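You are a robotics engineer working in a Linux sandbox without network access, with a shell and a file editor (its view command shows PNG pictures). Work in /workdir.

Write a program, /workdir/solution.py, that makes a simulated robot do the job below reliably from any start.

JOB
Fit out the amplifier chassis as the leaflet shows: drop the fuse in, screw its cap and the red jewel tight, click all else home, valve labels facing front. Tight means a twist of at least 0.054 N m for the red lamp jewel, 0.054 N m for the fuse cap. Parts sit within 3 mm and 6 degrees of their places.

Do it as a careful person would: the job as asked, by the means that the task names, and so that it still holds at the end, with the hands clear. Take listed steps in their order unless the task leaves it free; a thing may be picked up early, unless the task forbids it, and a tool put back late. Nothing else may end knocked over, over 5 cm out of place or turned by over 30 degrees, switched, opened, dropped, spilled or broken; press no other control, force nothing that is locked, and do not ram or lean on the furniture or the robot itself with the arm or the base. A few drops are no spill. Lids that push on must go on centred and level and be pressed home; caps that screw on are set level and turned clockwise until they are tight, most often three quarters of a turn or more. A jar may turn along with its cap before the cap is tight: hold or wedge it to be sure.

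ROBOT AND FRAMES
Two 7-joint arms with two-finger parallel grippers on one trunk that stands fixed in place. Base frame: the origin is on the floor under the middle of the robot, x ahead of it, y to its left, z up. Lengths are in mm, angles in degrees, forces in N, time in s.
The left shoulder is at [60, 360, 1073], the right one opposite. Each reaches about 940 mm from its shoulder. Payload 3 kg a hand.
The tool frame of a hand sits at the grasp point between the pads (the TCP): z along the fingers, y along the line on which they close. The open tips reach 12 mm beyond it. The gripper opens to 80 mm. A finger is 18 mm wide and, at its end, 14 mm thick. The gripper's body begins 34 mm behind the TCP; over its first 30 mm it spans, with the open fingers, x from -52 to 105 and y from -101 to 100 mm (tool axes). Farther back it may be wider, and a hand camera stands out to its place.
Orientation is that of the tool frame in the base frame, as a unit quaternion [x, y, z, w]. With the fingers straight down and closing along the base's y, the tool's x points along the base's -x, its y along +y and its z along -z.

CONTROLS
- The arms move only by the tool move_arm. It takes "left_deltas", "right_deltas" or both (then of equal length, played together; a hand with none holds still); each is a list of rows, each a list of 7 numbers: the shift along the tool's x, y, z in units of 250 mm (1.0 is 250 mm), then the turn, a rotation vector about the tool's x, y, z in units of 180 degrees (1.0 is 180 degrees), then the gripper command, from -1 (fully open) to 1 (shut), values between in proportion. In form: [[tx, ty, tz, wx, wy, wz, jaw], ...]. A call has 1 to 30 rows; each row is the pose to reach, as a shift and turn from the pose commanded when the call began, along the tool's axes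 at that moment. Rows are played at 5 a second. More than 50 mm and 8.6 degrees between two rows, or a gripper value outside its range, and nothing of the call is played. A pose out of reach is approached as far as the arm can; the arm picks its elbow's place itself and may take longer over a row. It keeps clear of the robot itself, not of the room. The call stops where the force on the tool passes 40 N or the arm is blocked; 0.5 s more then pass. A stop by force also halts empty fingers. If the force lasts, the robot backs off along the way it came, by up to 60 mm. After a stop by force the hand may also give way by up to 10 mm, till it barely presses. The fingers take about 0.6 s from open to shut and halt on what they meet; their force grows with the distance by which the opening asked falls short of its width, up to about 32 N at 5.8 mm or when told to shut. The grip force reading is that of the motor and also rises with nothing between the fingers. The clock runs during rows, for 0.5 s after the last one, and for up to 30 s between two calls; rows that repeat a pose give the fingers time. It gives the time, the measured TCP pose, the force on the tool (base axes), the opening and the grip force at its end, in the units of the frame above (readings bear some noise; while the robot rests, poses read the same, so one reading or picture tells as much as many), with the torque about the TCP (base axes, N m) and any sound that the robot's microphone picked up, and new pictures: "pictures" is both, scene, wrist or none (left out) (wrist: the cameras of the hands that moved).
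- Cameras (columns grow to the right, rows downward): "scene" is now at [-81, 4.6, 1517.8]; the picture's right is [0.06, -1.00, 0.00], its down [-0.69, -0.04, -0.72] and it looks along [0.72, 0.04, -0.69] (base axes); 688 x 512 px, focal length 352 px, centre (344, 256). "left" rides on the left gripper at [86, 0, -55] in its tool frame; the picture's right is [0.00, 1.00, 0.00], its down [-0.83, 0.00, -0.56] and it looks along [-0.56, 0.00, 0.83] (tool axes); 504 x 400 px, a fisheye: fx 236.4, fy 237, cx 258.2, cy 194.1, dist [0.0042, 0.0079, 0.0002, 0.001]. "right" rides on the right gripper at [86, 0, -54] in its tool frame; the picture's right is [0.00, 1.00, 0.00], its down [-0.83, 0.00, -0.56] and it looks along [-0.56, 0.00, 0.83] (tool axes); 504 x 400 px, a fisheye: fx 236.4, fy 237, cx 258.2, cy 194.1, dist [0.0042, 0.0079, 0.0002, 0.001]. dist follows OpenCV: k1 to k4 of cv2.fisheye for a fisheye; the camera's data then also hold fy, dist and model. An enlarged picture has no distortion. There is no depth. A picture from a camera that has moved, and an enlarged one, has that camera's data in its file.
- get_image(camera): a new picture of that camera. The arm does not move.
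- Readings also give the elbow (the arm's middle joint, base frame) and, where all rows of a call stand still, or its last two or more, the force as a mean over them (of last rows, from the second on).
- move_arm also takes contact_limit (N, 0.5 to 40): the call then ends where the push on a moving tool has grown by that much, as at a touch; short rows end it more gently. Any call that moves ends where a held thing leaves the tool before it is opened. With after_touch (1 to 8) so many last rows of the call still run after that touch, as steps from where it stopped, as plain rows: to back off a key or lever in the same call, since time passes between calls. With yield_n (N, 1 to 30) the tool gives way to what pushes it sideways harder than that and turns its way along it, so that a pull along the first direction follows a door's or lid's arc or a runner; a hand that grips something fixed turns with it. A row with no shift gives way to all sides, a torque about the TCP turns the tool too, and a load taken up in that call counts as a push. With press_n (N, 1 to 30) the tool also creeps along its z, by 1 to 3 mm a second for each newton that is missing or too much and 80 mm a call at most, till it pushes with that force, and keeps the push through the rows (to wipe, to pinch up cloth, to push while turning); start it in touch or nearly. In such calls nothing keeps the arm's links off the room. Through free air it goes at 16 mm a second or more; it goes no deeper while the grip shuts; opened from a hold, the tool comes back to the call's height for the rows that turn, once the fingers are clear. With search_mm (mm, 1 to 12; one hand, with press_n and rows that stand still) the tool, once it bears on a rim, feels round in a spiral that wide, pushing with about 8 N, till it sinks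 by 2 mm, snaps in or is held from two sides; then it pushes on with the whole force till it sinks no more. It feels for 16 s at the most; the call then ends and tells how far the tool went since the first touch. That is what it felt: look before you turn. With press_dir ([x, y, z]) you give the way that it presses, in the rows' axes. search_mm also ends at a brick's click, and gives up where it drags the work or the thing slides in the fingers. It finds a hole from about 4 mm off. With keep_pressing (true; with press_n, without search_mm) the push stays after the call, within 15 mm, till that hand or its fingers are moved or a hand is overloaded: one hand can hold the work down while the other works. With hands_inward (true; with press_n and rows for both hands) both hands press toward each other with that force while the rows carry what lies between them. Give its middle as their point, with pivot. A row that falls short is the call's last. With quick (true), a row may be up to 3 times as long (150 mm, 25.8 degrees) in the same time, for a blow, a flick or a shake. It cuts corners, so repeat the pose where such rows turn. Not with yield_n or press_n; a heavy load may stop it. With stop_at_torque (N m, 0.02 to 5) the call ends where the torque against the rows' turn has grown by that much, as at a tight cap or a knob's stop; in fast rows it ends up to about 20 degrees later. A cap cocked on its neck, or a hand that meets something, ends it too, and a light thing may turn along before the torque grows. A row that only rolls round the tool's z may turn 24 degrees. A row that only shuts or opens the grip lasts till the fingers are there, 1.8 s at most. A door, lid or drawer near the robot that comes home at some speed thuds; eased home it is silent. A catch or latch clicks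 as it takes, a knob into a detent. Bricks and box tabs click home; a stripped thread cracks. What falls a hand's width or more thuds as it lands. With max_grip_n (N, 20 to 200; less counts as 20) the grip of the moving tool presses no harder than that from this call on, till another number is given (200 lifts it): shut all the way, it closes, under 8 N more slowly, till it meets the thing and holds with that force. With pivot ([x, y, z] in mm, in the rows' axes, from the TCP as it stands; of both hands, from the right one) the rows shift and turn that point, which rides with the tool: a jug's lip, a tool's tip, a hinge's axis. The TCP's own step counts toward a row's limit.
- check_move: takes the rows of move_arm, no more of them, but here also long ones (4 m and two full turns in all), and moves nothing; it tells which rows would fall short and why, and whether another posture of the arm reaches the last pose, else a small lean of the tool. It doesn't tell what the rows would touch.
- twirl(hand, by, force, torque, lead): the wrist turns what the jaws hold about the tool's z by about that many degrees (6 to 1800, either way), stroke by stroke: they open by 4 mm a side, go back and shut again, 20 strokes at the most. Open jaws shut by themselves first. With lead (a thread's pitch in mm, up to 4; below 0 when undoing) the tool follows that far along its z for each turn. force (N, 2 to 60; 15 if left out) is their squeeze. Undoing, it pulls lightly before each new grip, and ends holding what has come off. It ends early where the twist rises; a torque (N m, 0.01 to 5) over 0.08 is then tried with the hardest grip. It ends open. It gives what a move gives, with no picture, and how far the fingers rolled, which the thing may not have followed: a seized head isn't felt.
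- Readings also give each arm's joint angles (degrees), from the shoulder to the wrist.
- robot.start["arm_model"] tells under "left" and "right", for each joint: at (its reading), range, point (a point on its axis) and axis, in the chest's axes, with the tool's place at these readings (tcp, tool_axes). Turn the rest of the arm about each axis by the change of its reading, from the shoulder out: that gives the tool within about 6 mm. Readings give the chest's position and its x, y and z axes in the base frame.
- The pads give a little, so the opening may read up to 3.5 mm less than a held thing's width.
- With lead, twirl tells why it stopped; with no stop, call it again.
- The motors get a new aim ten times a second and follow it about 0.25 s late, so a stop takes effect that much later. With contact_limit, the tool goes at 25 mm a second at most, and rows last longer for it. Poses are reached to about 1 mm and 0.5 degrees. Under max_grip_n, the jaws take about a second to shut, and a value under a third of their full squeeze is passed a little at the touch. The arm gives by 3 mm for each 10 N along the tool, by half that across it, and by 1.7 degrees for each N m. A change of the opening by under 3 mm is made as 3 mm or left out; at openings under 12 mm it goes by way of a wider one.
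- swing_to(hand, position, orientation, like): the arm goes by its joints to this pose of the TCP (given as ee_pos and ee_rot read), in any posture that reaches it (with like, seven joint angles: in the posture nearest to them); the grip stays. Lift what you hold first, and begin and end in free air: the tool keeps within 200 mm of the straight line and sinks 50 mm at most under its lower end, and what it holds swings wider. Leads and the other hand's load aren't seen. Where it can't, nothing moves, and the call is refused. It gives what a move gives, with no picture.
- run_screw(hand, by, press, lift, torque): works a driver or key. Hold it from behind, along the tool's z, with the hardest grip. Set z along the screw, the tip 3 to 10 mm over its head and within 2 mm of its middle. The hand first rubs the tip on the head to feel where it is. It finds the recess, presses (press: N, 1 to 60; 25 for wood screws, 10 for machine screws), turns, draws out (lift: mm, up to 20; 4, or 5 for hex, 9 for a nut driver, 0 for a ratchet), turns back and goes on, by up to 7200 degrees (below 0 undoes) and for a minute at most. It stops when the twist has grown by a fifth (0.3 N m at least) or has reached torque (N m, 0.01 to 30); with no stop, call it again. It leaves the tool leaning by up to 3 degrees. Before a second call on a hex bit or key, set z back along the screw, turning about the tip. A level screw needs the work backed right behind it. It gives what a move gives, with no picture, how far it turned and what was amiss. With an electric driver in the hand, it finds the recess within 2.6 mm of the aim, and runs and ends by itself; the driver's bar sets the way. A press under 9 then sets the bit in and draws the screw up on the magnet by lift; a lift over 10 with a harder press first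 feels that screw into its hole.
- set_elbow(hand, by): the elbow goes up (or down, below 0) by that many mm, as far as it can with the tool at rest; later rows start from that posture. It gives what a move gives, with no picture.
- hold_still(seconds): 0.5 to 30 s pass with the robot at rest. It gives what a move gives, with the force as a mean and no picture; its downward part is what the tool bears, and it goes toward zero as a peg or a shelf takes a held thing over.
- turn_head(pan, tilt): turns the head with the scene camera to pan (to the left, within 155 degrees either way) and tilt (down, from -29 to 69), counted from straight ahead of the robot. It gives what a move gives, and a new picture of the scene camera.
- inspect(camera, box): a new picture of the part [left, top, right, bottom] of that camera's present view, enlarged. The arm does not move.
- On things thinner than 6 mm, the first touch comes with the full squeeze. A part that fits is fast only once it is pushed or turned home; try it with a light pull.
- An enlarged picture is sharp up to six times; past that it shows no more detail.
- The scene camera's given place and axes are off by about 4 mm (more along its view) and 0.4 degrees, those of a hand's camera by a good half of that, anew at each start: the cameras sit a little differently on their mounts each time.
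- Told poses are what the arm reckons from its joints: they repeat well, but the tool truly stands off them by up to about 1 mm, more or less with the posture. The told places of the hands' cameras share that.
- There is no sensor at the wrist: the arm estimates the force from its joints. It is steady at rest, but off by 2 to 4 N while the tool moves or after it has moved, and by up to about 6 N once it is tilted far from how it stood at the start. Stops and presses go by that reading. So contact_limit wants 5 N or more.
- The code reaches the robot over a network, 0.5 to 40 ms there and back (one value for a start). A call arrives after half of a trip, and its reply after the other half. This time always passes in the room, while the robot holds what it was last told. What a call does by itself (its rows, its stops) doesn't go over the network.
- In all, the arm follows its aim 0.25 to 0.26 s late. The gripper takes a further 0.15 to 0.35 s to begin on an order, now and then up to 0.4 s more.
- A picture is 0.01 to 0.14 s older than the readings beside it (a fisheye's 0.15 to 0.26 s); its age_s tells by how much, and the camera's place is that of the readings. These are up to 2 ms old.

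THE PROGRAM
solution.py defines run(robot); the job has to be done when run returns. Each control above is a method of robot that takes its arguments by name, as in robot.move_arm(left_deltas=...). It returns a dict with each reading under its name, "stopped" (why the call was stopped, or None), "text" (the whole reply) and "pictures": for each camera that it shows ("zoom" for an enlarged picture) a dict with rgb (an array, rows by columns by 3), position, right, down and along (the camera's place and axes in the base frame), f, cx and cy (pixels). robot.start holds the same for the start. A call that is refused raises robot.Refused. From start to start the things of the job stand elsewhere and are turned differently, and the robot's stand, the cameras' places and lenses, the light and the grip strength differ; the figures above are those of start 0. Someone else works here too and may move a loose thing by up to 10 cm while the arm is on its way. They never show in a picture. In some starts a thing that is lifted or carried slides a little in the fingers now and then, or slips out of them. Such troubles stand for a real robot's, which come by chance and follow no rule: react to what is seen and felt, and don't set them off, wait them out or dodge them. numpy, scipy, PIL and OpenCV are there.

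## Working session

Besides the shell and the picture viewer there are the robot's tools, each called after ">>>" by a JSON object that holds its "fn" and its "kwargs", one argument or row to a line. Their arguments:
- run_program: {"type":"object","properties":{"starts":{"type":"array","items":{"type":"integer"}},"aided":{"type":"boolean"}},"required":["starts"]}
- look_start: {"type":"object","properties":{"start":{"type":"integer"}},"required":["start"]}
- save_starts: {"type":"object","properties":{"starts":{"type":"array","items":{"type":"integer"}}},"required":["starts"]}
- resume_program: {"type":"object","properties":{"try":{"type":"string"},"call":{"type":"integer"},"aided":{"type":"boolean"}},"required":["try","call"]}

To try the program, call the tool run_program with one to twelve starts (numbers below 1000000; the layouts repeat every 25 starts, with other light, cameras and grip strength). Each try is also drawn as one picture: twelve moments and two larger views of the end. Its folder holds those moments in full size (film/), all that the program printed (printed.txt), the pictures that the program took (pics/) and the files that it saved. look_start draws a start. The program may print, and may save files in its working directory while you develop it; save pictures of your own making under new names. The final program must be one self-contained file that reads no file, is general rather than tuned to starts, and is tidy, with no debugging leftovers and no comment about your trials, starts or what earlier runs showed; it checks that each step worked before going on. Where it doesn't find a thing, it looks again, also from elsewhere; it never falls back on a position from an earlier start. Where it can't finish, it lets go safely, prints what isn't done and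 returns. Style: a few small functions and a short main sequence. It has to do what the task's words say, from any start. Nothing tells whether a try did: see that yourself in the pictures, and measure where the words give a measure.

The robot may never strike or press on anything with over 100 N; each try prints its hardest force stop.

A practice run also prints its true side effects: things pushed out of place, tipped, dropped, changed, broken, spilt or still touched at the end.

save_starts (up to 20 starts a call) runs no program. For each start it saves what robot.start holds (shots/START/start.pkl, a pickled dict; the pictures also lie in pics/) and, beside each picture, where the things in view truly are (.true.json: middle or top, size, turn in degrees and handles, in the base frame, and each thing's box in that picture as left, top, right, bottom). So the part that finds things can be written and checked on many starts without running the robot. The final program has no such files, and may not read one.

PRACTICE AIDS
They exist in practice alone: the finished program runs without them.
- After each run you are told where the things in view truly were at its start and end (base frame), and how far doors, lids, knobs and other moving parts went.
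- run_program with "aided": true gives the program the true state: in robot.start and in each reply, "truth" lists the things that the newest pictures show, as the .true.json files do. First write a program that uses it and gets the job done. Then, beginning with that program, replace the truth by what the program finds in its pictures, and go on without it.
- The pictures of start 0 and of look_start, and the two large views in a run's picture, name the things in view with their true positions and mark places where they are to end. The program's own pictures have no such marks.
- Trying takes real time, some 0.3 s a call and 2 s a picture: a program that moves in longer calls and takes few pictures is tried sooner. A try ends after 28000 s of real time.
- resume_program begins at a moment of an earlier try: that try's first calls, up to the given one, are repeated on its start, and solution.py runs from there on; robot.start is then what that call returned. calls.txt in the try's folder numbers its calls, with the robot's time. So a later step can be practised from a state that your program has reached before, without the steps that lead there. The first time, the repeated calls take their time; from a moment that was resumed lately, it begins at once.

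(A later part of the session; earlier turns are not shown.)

```bash
cd /workdir && ls && ls dev src && wc -l src/*.py && cat src/f_job.py
```

```text
__pycache__
dev
notes.txt
old
pics
runs
shots
solution.py
src
start0
dev:
a.png
aid.py
b.png
ba.pkl
ba0.py
ba1.py
ba2.py
ba3.py
build.sh
coarse.py
core.py
devtail.py
e2.py
e3.py
e4.py
explore1.py
fake.py
fit0.py
geo.py
hand.py
lib0.py
load.py
m.py
m0.png
m18.png
m9.png
mont.py
o.py
only_back.py
only_survey.py
p0.py
p1.py
p2.py
p3.py
p4.py
p5.py
push1.py
push2.py
q1.py
q10.py
q11.py
q12.py
q13.py
q14.py
q2.py
q3.py
q4.py
q5.py
q6.py
q7.py
q8.py
q9.py
r1.py
r2.py
r3.py
r4.py
r5.py
r6.py
r7.py
r8.py
r9.py
shapes0.py
spec.pkl
t1.py
t2.py
t3.py
t4.py
t5.py
t6.py
tab.py
tail.py
x.py

src:
a_core.py
b_view.py
c_fit.py
c_shapes.py
d_hand.py
e_find.py
f_job.py
  169 src/a_core.py
  111 src/b_view.py
   72 src/c_fit.py
  106 src/c_shapes.py
  115 src/d_hand.py
  202 src/e_find.py
  336 src/f_job.py
 1111 total


# ---------------------------------------------------------------- moving the chassis

def sight_chassis(bench, hand):
    """Takes the chassis' pose from its printed marks."""
    for twist in (-60, 0, -90):
        bench.go(hand, hand.reaching(bench.chassis.at(-120, 60, 130), twist))
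        found = find_marks(hand.look(bench.chassis.at(-40, 70, 0), 220), bench.chassis)
        if found:
            bench.chassis = found[0]
            return
    bench.chassis = find_chassis(bench)


def pull(bench, place, stroke):
    """Takes a post on the chassis between the fingers and draws it toward the robot."""
    hand, post = bench.left, bench.chassis.at(*place, 16)
    grasp = hand.reaching(post, -90)
    if place == TONE and grasp.axis[2] < -0.95:
        grasp += 30 * np.hypot(*grasp.axis[:2]) * UP
    else:
        grasp = hand.reaching(post, hand.bearing(post))
    hand.opening = 40
    bench.go(hand, grasp + 35 * UP)
    with suppress(Trouble):
        hand.lower(grasp)
        hand.grip(0)
        hand.move(hand.pose + [-stroke - 3, np.clip(bench.home.p[1] - bench.chassis.p[1], -6, 6), 0], 2.5, rest=2)
        note('pulled', place, stroke, hand.read('wrist_force'))
        hand.move(hand.pose + hand.read('wrist_force') * 0.2)
    hand.grip(40)
    hand.move(hand.pose + 40 * UP)


def draw_closer(bench):
    """Walks the chassis within reach, pulling at the tone shaft and the fuse holder by turns."""
    goal = max(735, bench.home.p[0] - 190)
    for _ in range(20):
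        way, yaw = bench.chassis.p[0] - goal, bench.chassis.yaw
        note('chassis', bench.chassis.p, yaw)
        if way < 8 and abs(yaw) < 3.5:
            return
        if yaw > 2:
            pull(bench, HOLDER, min((yaw + np.clip(way / 25, -1, 1.5)) * 9, 45))
        else:
            pull(bench, TONE, np.clip(way, 12, min((4.5 - yaw) * 9, 45)))
        sight_chassis(bench, bench.left)


def push(bench, end, stroke):
    """Pushes slowly at one end of the chassis' front with shut fingers."""
    hand, point = bench.left, bench.chassis.at(-118, end, -14)
    lean = max(25, hand.least_lean(point + [stroke, 0, 0], 0))
    touch = Pose(point, attitude(0, lean, hand.bearing(point)))
    hand.opening = 0
    bench.go(hand, touch + [-22, 0, 0])
    hand.move(touch + [stroke + 7, 0, 3], 1.6, contact_limit=35)
    note('pushed', end, stroke, lean, hand.read('wrist_force'), hand.pose.p - touch.p)
    hand.move(hand.pose + [-35, 0, 0], 10)


def push_back(bench):
    """Walks the chassis back to where it stood, pushing at the two ends of its front by turns."""
    for _ in range(20):
        sight_chassis(bench, bench.left)
        note('back', bench.chassis.p - bench.home.p, bench.chassis.yaw)
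        (lead, _), (lag, end) = sorted(((bench.home.at(0, y, 0) - bench.chassis.at(0, y, 0))[0], y) for y in (165, -120))
        if lag < 8:
            return
        push(bench, end, min(lag, lag - lead + 20))
    raise Trouble('the chassis does not slide back')


def calibrate(bench, hand):
    """Finds how the camera sits on the hand from the marks, seen at three turns of the wrist."""
    above = bench.chassis.at(-40, 70, 170)
    while not hand.reaches(Pose(above + [15, 0, 0], attitude(0))):
        above += spin(hand.bearing(above)).apply([-10, 0, 0])
    sights = []
    for twist in (-70, 0, 70):
        bench.go(hand, Pose(above, attitude(hand.bearing(above) + twist)))
        view = hand.look(bench.chassis.at(-25, 60, 0), 250)
        found = find_marks(view, bench.chassis)
        if found and np.linalg.norm(found[0].p - bench.chassis.p) < 25:
            sights.append((view, *found[1:]))

    def placed(x):
        return bench.chassis * Pose([x[6], x[7], 0], spin(x[8]))

    def misfit(x):
        errors = [(view.pixels(placed(x).at(marks), view.told * nudge(x)) - pixels).ravel() / view.f * 1500
                  for view, marks, pixels in sights]
        return np.concatenate(errors + [x[:3] / 2, x[3:6] / 0.25])

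    best = least_squares(misfit, np.zeros(9), loss='soft_l1').x
    hand.fix, bench.chassis = nudge(best), placed(best)
    note('calibrated', hand.side, len(sights), best, bench.chassis.p, bench.chassis.yaw)


# ---------------------------------------------------------------- choosing a grasp

LEANS = (0, 8, 16, 24, 32, 40)
TWISTS = range(-80, 81, 16)


def grasp_pose(kind, pose, lean, twist):
    """The tool's pose on an upright part."""
    rise = kind.height - kind.depth + (lean / 12 if kind.height < 30 else 0)
    return pose * Pose(rise * UP, attitude(twist, lean))


def grasp_costs(hand, kind, pose, solids):
    """How awkward each lean and twist is for a part in this pose."""
    points = gripper_points(kind.width + 14)
    solids = solids[(np.hypot(*(solids[:, :2] - pose.p[:2]).T) > 5) | (solids[:, 2] > 50)]
    costs = np.full((len(LEANS), len(TWISTS)), np.inf)
    for i, j in np.ndindex(costs.shape):
        tool = grasp_pose(kind, pose, LEANS[i], TWISTS[j])
        turn = abs(TWISTS[j] + pose.yaw - hand.bearing(tool.p))
        if turn < 105 and hand.reaches(tool) and hand.reaches(tool + 70 * UP):
            gap = clearance(tool.at(points), solids)
            if gap > 1:
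                costs[i, j] = LEANS[i] + abs(TWISTS[j]) / 10 + 2 * max(7 - gap, 0)
    return costs


def plan(bench, part, start, goal):
    """The easiest way to carry a part to a pose with one hand: (cost, hand, lean, first twist, last twist)."""
    plans = []
    for hand in bench.hands:
        first, last = (grasp_costs(hand, part.kind, pose, bench.solids(part)) for pose in (start, goal))
        costs = first[:, :, None] + last[:, None, :]
        if part.kind.valve:
            costs += np.where(np.eye(len(TWISTS)), 0, np.inf)
        i, j, k = np.unravel_index(costs.argmin(), costs.shape)
        plans.append((costs[i, j, k], hand, LEANS[i], TWISTS[j], TWISTS[k]))
    return min(plans, key=score_of)


# ---------------------------------------------------------------- handling the parts

def pick(bench, part, hand, lean, twist):
    kind = part.kind
    hand.opening = kind.width + 14
    bench.go(hand, grasp_pose(kind, part.pose, lean, twist) + (kind.depth + 50) * UP)
    locate(bench, hand, part)
    grasp = grasp_pose(kind, part.pose, lean, twist)
    hand.move(grasp + (kind.depth + 22) * UP, rest=1)
    hand.lower(grasp)
    width = hand.grip(0)
    note('grip', kind.name, hand.side, lean, twist, width, hand.read('wrist_force'))
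    if abs(width - kind.width) > 3:
        raise Trouble(f'the fingers missed the {kind.name}')
    hand.load, hand.origin = Part(kind, hand.pose.inv() * part.pose), part.pose
    bench.loose.remove(part)
    hand.move(hand.pose + 25 * UP, 8)


def let_go(hand):
    kind, hand.load = hand.load.kind, None
    hand.grip(kind.width + 14)
    hand.move(hand.pose + (kind.depth + 45) * UP, 20, rest=2)


def set_down(bench, hand, goal):
    bench.go(hand, goal * hand.load.pose.inv() + 35 * UP)
    inspect_load(hand)
    tool = goal * hand.load.pose.inv()
    hand.settle(tool + 25 * UP)
    hand.move(tool + -3 * UP, 3, contact_limit=6)
    bench.loose.append(Part(hand.load.kind, goal))
    let_go(hand)
    return bench.loose[-1]


def fetch(bench, kind, seat):
    """Picks up a part for a seat, changing hands on the plate if need be. Gives the hand and the part's turn."""
    parts = [part for part in bench.loose if part.kind is kind and not part.lying]
    if not parts:
        raise Trouble(f'no {kind.name} is to be seen')
    part = min(parts, key=lambda part: np.linalg.norm(part.top - seat.p))
    stage = bench.seat(kind, STAGE, 0)
    direct, onto, onward = (plan(bench, part, *way) for way in ((part.pose, seat), (part.pose, stage), (stage, seat)))
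    if onto[0] + onward[0] + 55 < direct[0] and not kind.valve and kind is not FUSE:
        cost, hand, lean, first, last = onto
        note('plan stage', kind.name, cost, hand.side, lean, first, last)
        pick(bench, part, hand, lean, first)
        part = set_down(bench, hand, stage * Pose(R=spin(last - first)))
        part.pose, direct = stage, onward
    cost, hand, lean, first, last = direct
    note('plan', kind.name, cost, hand.side, lean, first, last)
    if cost == np.inf:
        raise Trouble(f'the {kind.name} is out of reach')
    pick(bench, part, hand, lean, first)
    return hand, last - first


def insert(bench, hand, place, turn):
    """Brings the held part into its seat, and gives the pose that it is to have there."""
    kind, turned = hand.load.kind, Pose(R=spin(turn))
    rim = kind.entry - kind.home
    stop, inside = {'drop': (8, 14), 'screw': (2, 5), 'click': (0, min(rim, 14) - 3)}[kind.fit]
    for _ in range(3):
        bench.go(hand, bench.seat(kind, place) * turned * hand.load.pose.inv() + (rim + 35) * UP)
        inspect_load(hand)
        seat = locate_seat(bench, hand, kind, place)
        tool = seat * turned * hand.load.pose.inv()
        hand.lower(tool + (rim + 6) * UP)
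        hand.snapped = False
        hand.move(tool + stop * UP, 3, contact_limit=6)
        note('touch', kind.name, hand.pose.p - tool.p, hand.read('wrist_force'))
        if hand.pose.p[2] - tool.p[2] > inside:
            hand.press(28 if kind.fit == 'click' else 5, search_mm=4)
        if kind.fit == 'click' and not hand.snapped and hand.pose.p[2] - tool.p[2] < inside:
            hand.press(30)
        note('in', kind.name, hand.snapped, hand.pose.p - tool.p, hand.read('wrist_force'), hand.read('opening'))
        if hand.snapped or hand.pose.p[2] - tool.p[2] < inside:
            return seat
    raise Trouble(f'the {kind.name} does not find its seat')


def thumb(bench, hand, kind, seat):
    """Presses on the top of a part with shut fingers."""
    tip = hand.reaching(Part(kind, seat).top + 12 * UP, 0)
    hand.opening = 0
    bench.go(hand, tip + 30 * UP)
    hand.move(tip + -4 * UP, 2, contact_limit=34)
    note('THUMB', kind.name, hand.snapped, hand.pose.p - tip.p, hand.read('wrist_force'))
    hand.opening = kind.width + 14
    hand.move(tip + 45 * UP, 20, rest=2)


def screw(bench, hand, kind, seat):
    """Turns a part down its thread in short strokes, and tells whether it got tight."""
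    grasp = grasp_pose(kind, seat + 3 * UP, 0, 50)
    if not hand.reaches(grasp + 30 * UP):
        hand = bench.left
    hand.opening = kind.width + 14
    bench.go(hand, grasp + 30 * UP)
    hand.lower(grasp)
    for stroke in range(16):
        hand.settle(grasp + -min(stroke * 100 / 360, 3) * UP, 8)
        hand.reply = bench.robot.twirl(hand=hand.side, by=100, force=15, torque=0.1, lead=1)
        if tight := 'torque asked for' in hand.reply['text']:
            break
    note('twirl', stroke, hand.pose.p - grasp.p, hand.pose.yaw)
    hand.move(hand.pose + 45 * UP, 20, rest=2)
    return tight


def secure(bench, hand, kind, seat):
    """Screws or presses a part that sits in its seat till it is fast, and tells whether it is."""
    fast = hand.snapped or kind.fit == 'drop'
    for attempt in range(4):
        proud = standing_proud(hand, kind, seat)
        if proud == np.inf and not fast:
            bench.fitted.pop()
            raise Trouble(f'the {kind.name} has left its seat')
        if fast and (hand.snapped or proud < 2.5) or attempt == 3:
            return fast
        if kind.fit == 'screw':
            fast = screw(bench, hand, kind, seat)
        else:
            thumb(bench, hand, kind, seat)
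            fast = hand.snapped or kind.fit == 'drop'


def fit(bench, kind, place):
    hand, turn = fetch(bench, kind, bench.seat(kind, place))
    seat = insert(bench, hand, place, turn)
    bench.fitted.append((kind, place))
    let_go(hand)
    if secure(bench, hand, kind, seat):
        bench.done.append((kind, place))


def free_hands(bench):
    """Puts back what a hand still holds, and lifts the hands away from the work."""
    for hand in bench.hands:
        hand.reply = bench.robot.hold_still(seconds=1)
        if hand.load and hand.read('opening') > hand.load.kind.width - 4:
            with suppress(Trouble):
                set_down(bench, hand, hand.origin)
        hand.load = None
        if hand.pose.p[2] < PLATE + 200:
            with suppress(Trouble):
                hand.grip(max(hand.read('opening') + 10, hand.opening))
                hand.move(hand.pose + 60 * UP, 15)
    bench.park(*bench.hands)


# ---------------------------------------------------------------- the job

def prepare(bench):
    bench.home = bench.chassis = find_chassis(bench)
    sight_chassis(bench, bench.left)
    bench.home = bench.chassis
    draw_closer(bench)
    for hand in bench.hands:
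        calibrate(bench, hand)
    bench.head.error = find_chassis(bench).p - bench.chassis.p
    survey(bench)


def attempt(bench, action, *arguments, tries=3):
    """Does a step. After trouble, it looks the bench over anew and tries again."""
    for _ in range(tries):
        try:
            return action(bench, *arguments)
        except (Trouble, bench.robot.Refused) as trouble:
            print(f'Trouble: {trouble}')
            note('TROUBLE', trouble, bench.left.pose.p, bench.right.pose.p)
            with suppress(Trouble, bench.robot.Refused):
                free_hands(bench)
                survey(bench)


def assemble(bench):
    for k, step in enumerate(STEPS):
        beneath = [earlier for earlier in STEPS[:k] if earlier[1] == step[1]]
        if step not in bench.fitted and all(earlier in bench.done for earlier in beneath):
            attempt(bench, fit, *step)


def run(robot):
    bench = Bench(robot)
    attempt(bench, prepare)
    if bench.home:
        assemble(bench)
        assemble(bench)
        attempt(bench, push_back)
    attempt(bench, free_hands)
    for kind, place in STEPS:
        if (kind, place) not in bench.done:
            print(f'Not done: the {kind.name} at {place}')
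```

```bash
cd /workdir && cat src/a_core.py src/d_hand.py
```

```text
"""Fits out the valve amplifier chassis. Lengths are in mm, angles in degrees, forces in N."""
from collections import Counter
from contextlib import suppress
from dataclasses import dataclass
from functools import cached_property
from itertools import cycle, pairwise

import cv2
import numpy as np
from scipy.optimize import least_squares
from scipy.spatial.transform import Rotation

UP = np.array([0.0, 0.0, 1.0])
LYING = Rotation.from_euler('y', 90, degrees=True)
BENCH = 740.0
FELT = BENCH + 6
RACK = BENCH + 8
TRAY_RIM = BENCH + 12
PLATE = BENCH + 55.5
SHOULDER = {'left': np.array([60.0, 360, 1073]), 'right': np.array([60.0, -360, 1073])}


@dataclass(frozen=True)
class Kind:
    """A sort of part. Heights of its foot are counted from the chassis plate."""
    name: str
    radius: float
    height: float
    depth: float  # of the grasp point under the top
    width: float  # between the pads
    entry: float  # foot height at which it meets its seat
    home: float  # foot height when fitted
    fit: str
    least: float  # score from which it counts as seen
    valve: bool = False


FUSE = Kind('cartridge fuse', 3, 32, 2, 5.5, 22, -0.5, 'drop', 0.36)
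CAP = Kind('fuse cap', 10.5, 24, 1, 20, 31.5, 11.5, 'screw', 0.44)
JEWEL = Kind('red lamp jewel', 11.5, 23.5, 3, 22, 20, 2.5, 'screw', 0.3)
KNOB = Kind('amplifier knob', 13.5, 17, -3.5, 26, 13, 1.5, 'click', 0.41)
SMALL = Kind('small valve', 10.5, 56.5, 18, 20, 15, 0.5, 'click', 0.21, True)
CAN = Kind('screening can', 14.5, 60, 14, 29, 57, 1.5, 'click', 0.32)
CAPACITOR = Kind('blue smoothing capacitor', 17.5, 63.5, 18, 35, 14, 0, 'click', 0.33)
RECTIFIER = Kind('rectifier valve', 22, 121, 18, 38, 14.5, 0.5, 'click', 0.25, True)
BLACK = Kind('black based valve', 16.5, 108.5, 22, 30, 14.5, 0.5, 'click', 0.28, True)

# The leaflet's steps with their seats, from the middle of the plate: x to the back, y to the left.
HOLDER, TONE = (-68, -168), (-72, 68)
STEPS = [(FUSE, HOLDER), (CAP, HOLDER), (JEWEL, (-75, -85)), (KNOB, TONE), (KNOB, (-72, 135)),
         *[(kind, (-12, y)) for kind in (SMALL, CAN) for y in (38, 103, 168)],
         (CAPACITOR, (-12, -40)), (CAPACITOR, (-16, -110)),
         (RECTIFIER, (62, -66)), (BLACK, (62, 10)), (BLACK, (62, 82))]
STAGE = (-26, -170)

# Solids on the chassis as (x, y, half length, half width, rounding, top): plate, transformers, switch, seats.
SOLIDS = [(0, 0, 105, 210, 0, 0), (69, 167, 25, 35, 0, 61), (63, -160, 31, 42, 0, 72), (-72, -5, 0, 0, 7, 24),
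          *[(*seat, 0, 0, kind.radius + 3, kind.entry) for kind, seat in STEPS if kind not in (CAP, CAN)]]
TRAY_SOLIDS = [(0, 0, 114, 97, 0, FELT - TRAY_RIM), *[(x, 0, 0, 97, 3, 0) for x in (-114, 114)],
               *[(0, y, 114, 0, 3, 0) for y in (-97, 97)]]

# Marks printed on the plate: a red triangle before each valve socket, a ring of dots round each knob.
TRIANGLES = np.array([(-32.65, 165.45), (-32.65, 101.45), (-32.65, 37.4), (35.4, 80.75), (35.4, 9.8), (35.4, -65.1)])
DOTS = np.array([(-69.9 + 18.15 * np.cos(a), y + 18.15 * np.sin(a))
                 for y in (133, 67) for a in np.radians(np.linspace(-131.25, 131.25, 11))])
MARKS = np.c_[np.r_[TRIANGLES, DOTS], np.zeros(28)]


class Trouble(Exception):
    """A step did not go as it should."""


# ---------------------------------------------------------------- geometry

def spin(degrees):
    return Rotation.from_euler('z', degrees, degrees=True)


def heading(v):
    return np.degrees(np.arctan2(v[1], v[0]))


def attitude(twist, lean=0, toward=None):
    """Fingers down, turned about the vertical by twist, their tips leaning toward a heading."""
    toward = twist if toward is None else toward
    return Rotation.from_euler('ZYZ', [toward, 180 - lean, toward - twist], degrees=True)


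class Pose:
    def __init__(self, p=(0, 0, 0), R=Rotation.identity()):
        self.p, self.R = np.array(p, float), R

    def at(self, *points):
        return self.p + np.asarray(points if len(points) == 3 else points[0]) @ self.R.as_matrix().T

    def __mul__(self, other):
        return Pose(self.at(other.p), self.R * other.R)

    def __add__(self, shift):
        return Pose(self.p + shift, self.R)

    def inv(self):
        return Pose(-self.R.inv().apply(self.p), self.R.inv())

    def share(self, part):
        return Pose(self.p * part, Rotation.from_rotvec(self.R.as_rotvec() * part))

    def raised(self, z):
        return self + max(z - self.p[2], 0) * UP

    @property
    def axis(self):
        return self.R.apply(UP)

    @property
    def yaw(self):
        return heading(self.R.apply([1, 0, 0]))


def nudge(x):
    return Pose(x[:3], Rotation.from_rotvec(x[3:6], degrees=True))


@dataclass(eq=False)
class Part:
    """One part. Its pose sits at the middle of its foot, with a valve's label toward -x."""
    kind: Kind
    pose: Pose

    @property
    def top(self):
        return self.pose.at(0, 0, self.kind.height)

    @property
    def middle(self):
        return self.pose.at(0, 0, self.kind.height / 2)

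    @property
    def lying(self):
        return self.pose.axis[2] < 0.5

    @property
    def solid(self):
        run = self.top - self.pose.p
        top = max(self.top[2], self.pose.p[2]) + self.kind.radius * np.hypot(*self.pose.axis[:2])
        return (*self.middle[:2], np.hypot(*run[:2]) / 2, 0, self.kind.radius, top, heading(run))


def grid(*spans):
    """Points that fill a box, given as (low, high, count) for each axis."""
    return np.stack(np.meshgrid(*[np.linspace(*span) for span in spans]), -1).reshape(-1, len(spans))


def gripper_points(opening):
    """Points on the fingers, the body, the camera and the wrist, in the tool's frame."""
    finger = np.r_[grid((-9, 9, 4), (0, 14, 3), (12, -10, 2)), grid((-10, 10, 4), (20, 26, 2), (-30, -30, 1))]
    finger = finger + [0, opening / 2, 0]
    return np.r_[finger, finger * [1, -1, 1], grid((-24, 24, 5), (-101, 101, 21), (-34, -34, 1)),
                 grid((-32, 32, 2), (-101, 101, 21), (-48, -48, 1)), grid((-52, -36, 3), (-18, 18, 4), (-35, -35, 1)),
                 grid((68, 105, 4), (-18, 18, 4), (-37, -65, 2)), grid((-55, 55, 8), (-55, 55, 8), (-95, -95, 1))]


def clearance(points, solids):
    """The least gap between the points and solids of (x, y, half length, half width, rounding, top, yaw)."""
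    x, y, length, width, rounding, top, yaw = np.transpose(solids)
    local = ((points[:, :2] @ [1, 1j])[:, None] - x - 1j * y) * np.exp(-1j * np.radians(yaw))
    along, across = abs(local.real) - length, abs(local.imag) - width
    beside = np.hypot(np.maximum(along, 0), np.maximum(across, 0)) + np.minimum(np.maximum(along, across), 0)
    return np.maximum(beside - rounding, points[:, 2:] - top).min()


# ---------------------------------------------------------------- one arm

class Hand:
    def __init__(self, robot, side):
        self.robot, self.side = robot, side
        self.lens = View(robot.get_image(camera=side)['pictures'][side])
        self.reply = robot.hold_still(seconds=0.5)
        self.mount = self.pose.inv() * self.lens.told
        self.fix = Pose()
        self.opening = 80.0
        self.load = None  # the held part, posed in the tool's frame
        self.origin = None  # where it was picked up
        self.snapped = False

    def read(self, name):
        return np.array(self.reply[f'{self.side}_{name}'], float)

    @property
    def pose(self):
        return Pose(self.read('ee_pos'), Rotation.from_quat(self.read('ee_rot')))

    def play(self, steps, **options):
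        """Plays one call, and tells whether it stopped early at a touch that was asked for."""
        rows = [[*(s.p / 250), *(s.R.as_rotvec() / np.pi), 1 - self.opening / 40] for s in steps]
        self.reply = self.robot.move_arm(**{f'{self.side}_deltas': np.array(rows).tolist()}, **options)
        self.snapped |= 'snap' in self.reply['text']
        stopped = self.reply['stopped']
        if stopped and (not options or 'left the tool' in stopped):
            raise Trouble(stopped)
        return bool(stopped)

    def move(self, goal, pace=40, rest=0, **options):
        """Goes straight to a pose, by at most pace in a row."""
        for _ in range(8):
            way = self.pose.inv() * goal
            length = np.linalg.norm(way.p)
            count = int(max(length / pace, np.degrees(way.R.magnitude()) / 8)) + 1
            shares = [k / count for k in range(1, min(count, 26) + 1) if length * k / count < 245]
            last = len(shares) == count
            touched = self.play([way.share(s) for s in shares + [1] * (rest * last)], **options)
            if touched or last:
                return touched
        raise Trouble(f'the {self.side} hand does not get to its goal')

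    def settle(self, goal, pace=40):
        for _ in range(3):
            self.move(goal, pace, rest=2)
            miss = self.pose.inv() * goal
            if np.linalg.norm(miss.p) < 0.5 and miss.R.magnitude() < 0.006:
                return
        if np.linalg.norm(miss.p) > 3:
            raise Trouble(f'the {self.side} hand falls short of its goal')

    def lower(self, goal):
        """Goes gently to a pose, where nothing should be in the way."""
        if self.move(goal, 5, contact_limit=10):
            raise Trouble(f'something is in the way of the {self.side} hand')
        self.settle(goal)

    def press(self, force, **options):
        """Pushes straight down."""
        self.play([Pose()] * 10, press_n=force, press_dir=list(self.pose.R.inv().apply(-UP)), **options)

    def grip(self, opening):
        self.opening = float(np.clip(opening, 0, 80))
        self.play([Pose()] * 3)
        return self.read('opening')

    def outline(self):
        if not self.load:
            return gripper_points(self.opening)
        r = self.load.kind.radius
        hull = self.load.pose.at(grid((-r, r, 3), (-r, r, 3), (0, self.load.kind.height, 3)))
        return np.r_[gripper_points(self.load.kind.width), hull]

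    def travel(self, goal, solids):
        """Goes to a pose by way of the lowest line that clears the solids."""
        outline = self.outline()
        for height in np.arange(BENCH, BENCH + 400, 12):
            start, end = self.pose.raised(height), goal.raised(height)
            way = start.inv() * end
            shares = np.linspace(0, 1, int(np.linalg.norm(way.p) / 15 + way.R.magnitude() * 8) + 2)
            if all(clearance((start * way.share(s)).at(outline), solids) > 14 for s in shares):
                break
        if start.p[2] > self.pose.p[2] + 1:
            self.move(start)
        if end.p[2] > goal.p[2] + 1:
            self.move(end)
        self.settle(goal)

    def look(self, point, width):
        """An enlarged picture of what lies round a point."""
        camera = self.pose * self.mount
        half = np.clip(self.lens.f * width / 2 / np.linalg.norm(point - camera.p), 42, 150)
        u, v = np.clip(self.lens.pixels(point, camera), half, np.array(self.lens.rgb.shape[1::-1]) - half)
        reply = self.robot.inspect(camera=self.side, box=[int(c) for c in (u - half, v - half, u + half, v + half)])
        return View(reply['pictures']['zoom'], camera.p, self.fix)

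    def bearing(self, point):
        return heading(point - SHOULDER[self.side])

    def reaches(self, pose):
        """Whether the wrist is within the arm's length there."""
        arm = pose.p - 207 * pose.axis - SHOULDER[self.side]
        return np.hypot(arm @ pose.axis, np.linalg.norm(np.cross(arm, pose.axis)) - 88) < 706

    def least_lean(self, point, twist):
        poses = {lean: Pose(point, attitude(twist, lean, self.bearing(point))) for lean in range(50)}
        return next((lean for lean, pose in poses.items() if self.reaches(pose) and self.reaches(pose + 35 * UP)), 50)

    def reaching(self, point, twist):
        """The most upright pose with its grasp point there."""
        return Pose(point, attitude(twist, self.least_lean(point, twist), self.bearing(point)))
```

```bash
cd /workdir && cat src/e_find.py src/c_fit.py src/c_shapes.py
```

```text
# ---------------------------------------------------------------- the bench and what is known of it

class Head:
    def __init__(self, robot):
        self.robot, self.whole = robot, None
        self.error = np.zeros(3)  # of the camera's told place

    def view(self, picture):
        return View(picture, picture['position'] - self.error)

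    def turn(self, pan):
        self.whole = self.view(self.robot.turn_head(pan=pan, tilt=38)['pictures']['scene'])

    def look(self, point, length, width, height):
        """An enlarged picture of a box that reaches so far to each side of a point."""
        corners = self.whole.pixels(point + grid((-length, length, 2), (-width, width, 2), (0, height, 2)))
        box = np.clip([corners.min(0), corners.max(0)], 0, self.whole.rgb.shape[1::-1]).astype(int)
        return self.view(self.robot.inspect(camera='scene', box=box.ravel().tolist())['pictures']['zoom'])


class Bench:
    def __init__(self, robot):
        self.robot, self.head = robot, Head(robot)
        self.hands = self.left, self.right = Hand(robot, 'left'), Hand(robot, 'right')
        self.chassis = self.home = self.tray = None
        self.loose, self.fitted, self.done = [], [], []

    def seat(self, kind, place, height=None):
        return self.chassis * Pose([*place, kind.home if height is None else height])

    def floor(self, kind, point):
        """The height of what a loose part rests on there."""
        for base, size, height in ((self.chassis, (105, 210), PLATE), (self.tray, (114, 97), FELT)):
            if base and (abs(base.inv().at(point)[:2]) < size).all():
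                return height
        return RACK if kind.valve else BENCH

    def solids(self, but=None):
        solids = [(0, 0, 9999, 9999, 0, BENCH, 0)]
        for base, table in ((self.chassis, SOLIDS), (self.tray, TRAY_SOLIDS)):
            solids += [(*base.at(x, y, 0)[:2], *size, base.p[2] + top, base.yaw) for x, y, *size, top in table if base]
        parts = self.loose + [Part(kind, self.seat(kind, place)) for kind, place in self.fitted]
        return np.array(solids + [part.solid for part in parts if part is not but])

    def missing(self):
        """The kinds of the parts that are neither fitted nor found, once for each."""
        have = Counter(kind for kind, _ in self.fitted) + Counter(part.kind for part in self.loose)
        return Counter(kind for kind, _ in STEPS) - have

    def park(self, *hands):
        for hand in hands:
            rest = Pose([450, 600 if hand is self.left else -400, 1080], attitude(0))
            if np.linalg.norm(hand.pose.p - rest.p) > 20:
                hand.travel(rest, self.solids())

    def go(self, hand, pose, but=None):
        self.park(self.right if hand is self.left else self.left)
        hand.travel(pose, self.solids(but))


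# ---------------------------------------------------------------- finding things with the head's camera

def find_frame(view, shape, point, tiles, turns):
    """The best (score, pose) of a flat outline, so many tiles of 80 mm round a point."""
    hits = [hit for turn in turns for hit in search(view, shape, Pose(point, spin(turn)), tiles, 5)]
    best = sorted(hits, key=score_of, reverse=True)[:6]
    return max((refine(view, shape, pose, level(0.5), 3.2) for _, pose in best), key=score_of)


def find_chassis(bench):
    bench.park(*bench.hands)
    for pan in (10, -5, 25):
        bench.head.turn(pan)
        guess = find_frame(bench.head.whole, CHASSIS, [830, 180, PLATE], (3, 3), (-4, 0, 4))[1].p
        score, pose = find_frame(bench.head.look(guess, 180, 260, 0), CHASSIS, guess, (1, 1), (-4, 0, 4))
        note('scene chassis', score, pose.p, pose.yaw, guess)
        if score > 0.38:
            return pose
    raise Trouble('the chassis is not to be seen')


def find_tray(bench):
    guess = np.r_[bench.home.at(-90, -340, 0)[:2], TRAY_RIM]
    score, pose = find_frame(bench.head.look(guess, 240, 230, 0), TRAY, guess, (1, 1), (-10, 0, 10))
    note('tray', score, pose.p, pose.yaw)
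    return pose if score > 0.25 else None


def sightings(view, centre, kind, lying):
    """The likeliest poses of a kind of part round a point, with their scores."""
    if lying:
        shape, freedoms = BODIES[kind], level(60 / kind.height)
        poses = [Pose(centre + kind.radius * UP, spin(turn) * LYING) for turn in range(0, 360, 15)]
    else:
        shape, freedoms = SHAPES[kind] + BLOCK if kind is FUSE else SHAPES[kind], level(kind.valve * 50 / kind.radius)
        poses = [Pose(centre)]
    found = sorted((hit for pose in poses for hit in search(view, shape, pose, (2, 3))), key=score_of, reverse=True)
    return [refine(view, shape, pose, freedoms) for score, pose in found[:6] if score > kind.least / 2]


def hidden(bench, part):
    """Whether something known already stands in a part's place or in front of its top."""
    sight = bench.head.whole.pose.p - part.top
    ray = part.top + np.arange(0, 200, 4)[:, None] * sight / np.linalg.norm(sight)
    return clearance(np.r_[[part.middle], ray], bench.solids()) < -3


def find_parts(bench, views, lying):
    """Adds the missing parts that show in the views to the loose ones, the clearest first."""
    found = [(score / kind.least, Part(kind, pose)) for kind in bench.missing() for centre, view in views
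             for score, pose in sightings(view, centre, kind, lying)]
    for clarity, part in sorted(found, key=score_of, reverse=True):
        rise = bench.floor(part.kind, part.middle) + lying * part.kind.radius - part.pose.p[2]
        sight = bench.head.whole.pose.p - part.middle
        part.pose += sight * rise / sight[2]
        if abs(rise) > 10: continue
        if clarity > 1 and part.kind in bench.missing() and not hidden(bench, part):
            bench.loose.append(part)
            note('   found', part.kind.name, clarity, part.pose.p, part.pose.yaw, lying, error(part))
        elif clarity > .8 and error(part) is None and not hidden(bench, part): note('   false', part.kind.name, clarity, part.pose.p)


def survey(bench):
    """Finds the chassis, the tray and every part that is not fitted yet."""
    chassis = find_chassis(bench)
    if np.linalg.norm(chassis.p - bench.chassis.p) > 8:
        bench.chassis = chassis
    bench.tray, bench.loose, views = find_tray(bench) or bench.tray, [], []
    cells = [[[*bench.home.at(x, y, 0)[:2], FELT] for x in rows for y in (-420, -140, 140, 420)]
             for rows in ((-230, -30), (-430, 170))]
    for centres in (cells[0], [bench.chassis.at(0, y, 0) for y in (-100, 100)], cells[1]):
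        if bench.missing():
            views = [(centre, bench.head.look(centre, 125, 165, 110)) for centre in np.array(centres)]
            for lying in (False,):
                find_parts(bench, views, lying)
    note('survey', len(bench.loose), [k.name for k in bench.missing()])


# ---------------------------------------------------------------- measuring with a hand's camera

def look_at(hand, part):
    return hand.look(part.middle, 70 + 0.6 * part.kind.height)


def locate(bench, hand, part):
    """Takes the exact pose of a loose part."""
    kind, view = part.kind, look_at(hand, part)
    keep(view, 'pick', hand, part)
    guesses = part.pose, search(view, SHAPES[kind], part.pose)[0][1]
    score, pose = max((refine(view, SHAPES[kind], guess, level()) for guess in guesses), key=score_of)
    if kind.valve:
        pose = read_label(view, kind, pose)
    note('located', kind.name, score, pose.p - part.pose.p, pose.yaw - part.pose.yaw, error(Part(kind, pose)))
    if score < kind.least:
        raise Trouble(f'the {kind.name} is not where it was')
    part.pose = pose


def inspect_load(hand):
    """Sees how the held part sits in the fingers: it may be off centre, have slid along its axis or have tipped."""
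    kind, pose = hand.load.kind, hand.pose * hand.load.pose
    view, shape = look_at(hand, Part(kind, pose)), SHAPES[kind]
    keep(view, 'held', hand, Part(kind, pose))
    across = hand.pose.R.apply([0, 1, 0])
    x, y, z = np.c_[[np.cross(across, pose.axis), across, pose.axis], np.zeros((3, 3))]
    slides = np.arange(-24, 25)[:, None] * z
    slid = pose + slides[agreement(view, shape, pose, slides, 1).argmax(), :3]
    best = max(refine(view, shape, pose, [x, y], 0.8), refine(view, shape, slid, [z, y], 0.8), key=score_of)
    tipped = refine(view, shape, best[1], [x, z, np.roll(y, 3) * 57 / kind.height - x / 2])
    score, seen = tipped if tipped[0] > 1.4 * best[0] else best
    if kind.valve:
        seen = read_label(view, kind, seen)
    note('held', 'SLID' * bool(np.linalg.norm(seen.p - pose.p) > 2.5), score, tipped[0], seen.p - pose.p, error(Part(kind, seen)))
    if score > 0.7 * kind.least:
        hand.load.pose = hand.pose.inv() * seen


def locate_seat(bench, hand, kind, place):
    """The pose of a part in its seat, as this hand's camera sees the seat."""
    foot = bench.seat(kind, place, 0)
    view = hand.look(foot.p + 10 * UP, 90)
    keep(view, 'seat', hand, Part(kind, foot))
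    score, seen = refine(view, SEATS[kind], foot, level())
    note('seat', score, seen.p - foot.p)
    if score < 0.19:
        raise Trouble(f'the seat of the {kind.name} is not where it was')
    return seen + kind.home * UP


def standing_proud(hand, kind, seat):
    """By how much a part stands higher than it should in its seat."""
    view = look_at(hand, Part(kind, seat))
    keep(view, 'done', hand, Part(kind, seat))
    shape, (x, y, z) = BODIES[kind], np.eye(6)[:3]
    rises = np.arange(-2, 16)[:, None] * z
    guess = seat + rises[agreement(view, shape, seat, rises, 1).argmax(), :3]
    across = np.r_[hand.pose.R.apply([0, 1, 0]), 0, 0, 0]
    score, seen = refine(view, shape, guess, [z, across], 0.8)
    note('proud', kind.name, score, seen.p - seat.p, error(Part(kind, seen)))
    return seen.p[2] - seat.p[2] if score > 0.6 * kind.least else np.inf


def facing(normals, points, eye):
    """The cosine at which faces are seen."""
    sight = eye - points
    return (normals * sight).sum(1) / np.linalg.norm(normals, axis=1) / np.linalg.norm(sight, axis=1)


def outline(view, shape, pose):
    """The edges of a posed shape that show in a view: their points, and their normals in the picture."""
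    points, directions, one, other = np.split(shape.edges[:, :12], 4, axis=1)
    eye = pose.inv().at(view.pose.p)
    one, other = facing(one, points, eye), facing(other, points, eye)
    shown = (one * other < 0) | (shape.edges[:, 12] > 0) & (np.maximum(one, other) > 0.1)
    points, directions = points[shown], directions[shown]
    run = (view.pixels(pose.at(points + directions / 100)) - view.pixels(pose.at(points))) @ [1j, -1]
    return pose.at(points), run / abs(run)


def agreement(view, shape, pose, nudges, blur):
    """How well a shape's edges and paints agree with the picture after each of some nudges of its pose."""
    def pixels(points):
        return view.pixels(points + nudges[:, None, :3] + np.cross(np.radians(nudges[:, None, 3:]), points - pose.p))

    points, normals = outline(view, shape, pose)
    edges = sample(view.blurred(blur * view.scale(pose.p)), pixels(points))
    scores = (edges * np.c_[(normals ** 2).real, (normals ** 2).imag]).sum(2).mean(1)
    points, normals, paints = np.split(shape.patches, [3, 6], axis=1)
    shown = facing(normals, points, pose.inv().at(view.pose.p)) > 0.15
    if not shown.any():
        return scores * (0.7 if len(shown) else 1)
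    amounts = sample(view.paints(2.5 * view.scale(pose.p)), pixels(pose.at(points[shown])))
    return scores * np.clip(0.4 + (amounts * (paints[shown] == [0, 1, 2])).sum(2).mean(1), 0, 1)


def refine(view, shape, pose, freedoms, first=1.6):
    """Fits a pose along some freedoms (rows of a nudge) in ever finer steps, and gives its score."""
    steps = grid(*[(-2, 2, 5)] * len(freedoms)) @ freedoms
    for size in first * 0.5 ** np.arange(np.log2(first / 0.1)):
        scores = agreement(view, shape, pose, steps * size, size / 2)
        best = steps[scores.argmax()] * size
        pose = Pose(pose.p + best[:3], nudge(best).R * pose.R)
    return scores.max(), pose


def search(view, shape, pose, tiles=(0, 0), step=2.5):
    """Slides a shape over its level, so many tiles to each side. Gives each tile's (score, pose), best first."""
    tile = np.c_[grid(*[(-7.5 * step, 7.5 * step, 16)] * 2), np.zeros((256, 4))]
    found = []
    for shift in grid(*[(-n, n, 2 * n + 1) for n in (*tiles, 0)]) * 16 * step:
        scores = agreement(view, shape, pose + shift, tile, step / 2)
        found.append((scores.max(), pose + shift + tile[scores.argmax(), :3]))
    return sorted(found, key=score_of, reverse=True)


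def score_of(found):
    return found[0]


def level(turn_rate=0):
    """The freedoms of a thing that rests on a level: x, y and, at so many degrees a step, a turn."""
    return np.diag([1, 1, 0, 0, 0, turn_rate])[[0, 1, 5] if turn_rate else [0, 1]]


def read_label(view, kind, pose):
    """Turns a valve's pose so that it agrees with where the red print on its label begins."""
    radius, low, high, first = LABELS[kind]
    pose, turns = refine(view, BASES[kind], pose, level(), 0.4)[1], np.arange(-24, 24, 0.25)
    band = spin(first + turns[:, None]).apply([radius, 0, 0]) + np.linspace(low + 5, high - 5, 9)[:, None, None] * UP
    red, green, _ = np.log(sample(view.rgb, view.pixels(pose.at(band))) + 10).mean(0).T
    rise = np.convolve(red - green, np.sign(np.arange(16, -17, -1)) / 16, 'valid')
    return pose * Pose(R=spin(turns[16 + rise.argmax()])) if rise.max() > 0.25 else pose


# ---------------------------------------------------------------- what things look like

PAINTS = 'krb'  # black, red, blue; g is glass, and any other letter a bare surface


@dataclass(eq=False)
class Shape:
    """An edge is (point, direction, the normals of its two sides, whether it shows as a line).
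    A patch is (point, normal, index of its paint)."""
    edges: np.ndarray
    patches: np.ndarray

    def __add__(self, other):
        return Shape(np.r_[self.edges, other.edges], np.r_[self.patches, other.patches])


def rows(*columns):
    """Joins vectors and, last, a number into rows."""
    *vectors, number = columns
    vectors = [v.reshape(-1, 3) for v in np.broadcast_arrays(*vectors)]
    return np.c_[np.hstack(vectors), np.full(len(vectors[0]), number)]


def lathe(paints, *profile, y=0, arc=(0, 360)):
    """A round body from its profile of (radius, height), with a letter for the paint of each stretch."""
    step = 10 if profile[0][0] > 2.5 else 30
    angles = np.arange(*arc, step) + step / 2

    def ring(radius, height, turn=0):
        return spin(angles[:, None] + turn).apply([radius, 0, height])

    profile = np.array(profile, float)
    runs = np.diff(profile, axis=0)
    normals = runs[[0, *range(len(runs)), -1], ::-1] * [1, -1]
    edges, patches = [], [np.empty((0, 7))]
    for k, (corner, below, above) in enumerate(zip(profile, 'g' + paints, paints + 'g')):
        if corner[0]:
            sides = ring(*normals[k]), ring(*normals[k + 1])
            edges.append(rows(ring(*corner) + [0, y, 0], ring(1, 0, 90), *sides, below != above))
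    for corner, run, normal, paint in zip(profile, runs, normals[1:], paints):
        count = int(np.hypot(*run) / 2.5) + 1
        for share in (np.arange(count) + 0.5) / count:
            points = ring(*(corner + share * run)) + [0, y, 0]
            edges.append(rows(points, ring(*run), ring(*normal, -step / 2), ring(*normal, step / 2), False))
            if paint in PAINTS:
                patches.append(rows(points, ring(*normal), PAINTS.index(paint))[::3])
    return Shape(np.vstack(edges), np.vstack(patches))


def strokes(*corners, normal=UP, step=2.5):
    """Lines drawn through corners on a face."""
    edges = [rows(np.linspace(a, b, int(np.linalg.norm(b - a) / step) + 3)[1:-1], b - a, normal, normal, True)
             for a, b in pairwise(np.array(corners, float))]
    return Shape(np.vstack(edges), np.empty((0, 7)))


def frame(near, far, y, z, step=2.5):
    return strokes((far, y, z), (near, y, z), (near, -y, z), (far, -y, z), (far, y, z), step=step)


def label(radius, low, high):
    shape = lathe('m', (radius, low), (radius, high), arc=(130, 230))
    shape.patches = rows(grid((-radius, -radius, 1), (-4, 4, 3), (low + 6, high - 6, 2)), [-1, 0, 0], PAINTS.index('r'))
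    for side in spin([[132], [228]]).apply([1, 0, 0]):
        shape += strokes(radius * side + low * UP, radius * side + high * UP, normal=side, step=1)
    return shape


def screws(apart, height):
    return lathe('m', (2.3, height), (0, height), y=apart) + lathe('m', (2.3, height), (0, height), y=-apart)


BASES = {SMALL: lathe('g', (10.6, 14), (10.2, 40)) + lathe('mn', (8.4, 39.8), (8.6, 50.7), (0, 55)),
         RECTIFIER: lathe('m', (16.1, 13.5), (16.5, 39)), BLACK: lathe('m', (16.1, 15.2), (16.3, 33.2))}
# A valve's label: its radius, its lower and upper edge, and the bearing at which its first letter begins.
LABELS = {SMALL: (10.5, 21.2, 37.3, 144.3), RECTIFIER: (16.5, 17.6, 33.2, 150), BLACK: (16.5, 16, 31.6, 150)}
BODIES = {
    FUSE: lathe('gmmn', (2.8, 12), (2.8, 25.4), (2.8, 31.3), (2.2, 31.9), (0, 31.9)),
    CAP: lathe('kkm', (10.4, 0.5), (10.3, 22.8), (8.9, 24.3), (0, 24.3)),
    JEWEL: lathe('mnrrr', (11.6, 0.5), (10.8, 14.6), (9.7, 16.7), (8.2, 19.9), (4.7, 23.5), (0, 24.5)),
    KNOB: lathe('mnm', (13.3, 0), (13.1, 16), (9.6, 17.4), (0, 17.4)),
    CAN: lathe('mnm', (14.8, 1), (13.3, 59.6), (5.8, 59.8), (0, 59.8)),
    CAPACITOR: lathe('bmbbbm', (17.5, 1.5), (17.5, 46), (17.5, 51), (17.5, 60.7), (16.3, 63.3), (13.4, 63.3), (0, 63.3)),
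    SMALL: BASES[SMALL],
    RECTIFIER: (BASES[RECTIFIER] + lathe('nm', (14, 48.5), (12.7, 92.5), (0, 92.5))
                + lathe('gggg', (17, 45), (19.2, 63.5), (22, 76.1), (20.8, 85.7), (17.1, 100.3))
                + lathe('mn', (14.5, 112.3), (9.1, 121.6), (0, 124.5))),
    BLACK: (BASES[BLACK] + lathe('g', (15, 39.7), (14.4, 94))
            + lathe('g', (10.3, 50.4), (10.1, 82.7)) + lathe('m', (13.3, 92.6), (0, 92.6))
            + lathe('m', (11.8, 104.4), (0, 109)))}
SHAPES = BODIES | {kind: BODIES[kind] + label(*size[:3]) for kind, size in LABELS.items()}
SKIRT = lathe('gm', (15.3, 2), (12.6, 2.5), (12, 15.3)) + lathe('m', (12, 15.3), (11.4, 15.3)) + screws(18.4, 1.4)
OCTAL = lathe('mn', (16.1, 3), (16.1, 15), (4.5, 15)) + lathe('m', (18.3, 2.7), (18.2, 2.7)) + screws(21.9, 1.6)
SEATS = {
    FUSE: lathe('mn', (6.6, 12), (6.3, 21.6), (4.8, 21.6)) + lathe('gm', (10.5, 0), (10.5, 11.8), (10.4, 11.8)),
    JEWEL: (lathe('m', (11.3, 1.5), (11.2, 1.5)) + lathe('mn', (7, 2.2), (7.1, 8.6), (4.5, 9.2))
            + lathe('gm', (4.4, 9.2), (3, 15.7), (0, 16))),
    KNOB: lathe('ggm', (2.9, 2), (2.9, 12), (2, 13), (0, 13)),
    SMALL: SKIRT, CAN: SKIRT, RECTIFIER: OCTAL, BLACK: OCTAL,
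    CAPACITOR: lathe('mn', (20.5, 0.4), (19.9, 14.4), (19.2, 14.4)) + screws(23.9, 1)}
SEATS[CAP] = SEATS[FUSE] + lathe('mn', (2.8, 31), (2.2, 31.5), (0, 31.5))
BLOCK = frame(-12, 12, 12, 12) + lathe('m', (3.7, 12), (3.6, 12))
TRAY = frame(-111.5, 111.5, 94, 0, 6) + frame(-117.5, 117.5, 100, 0, 6)
CHASSIS = frame(-105, 105, 210, 0, 6) + frame(-98, -45, 200, 0, 6)
```

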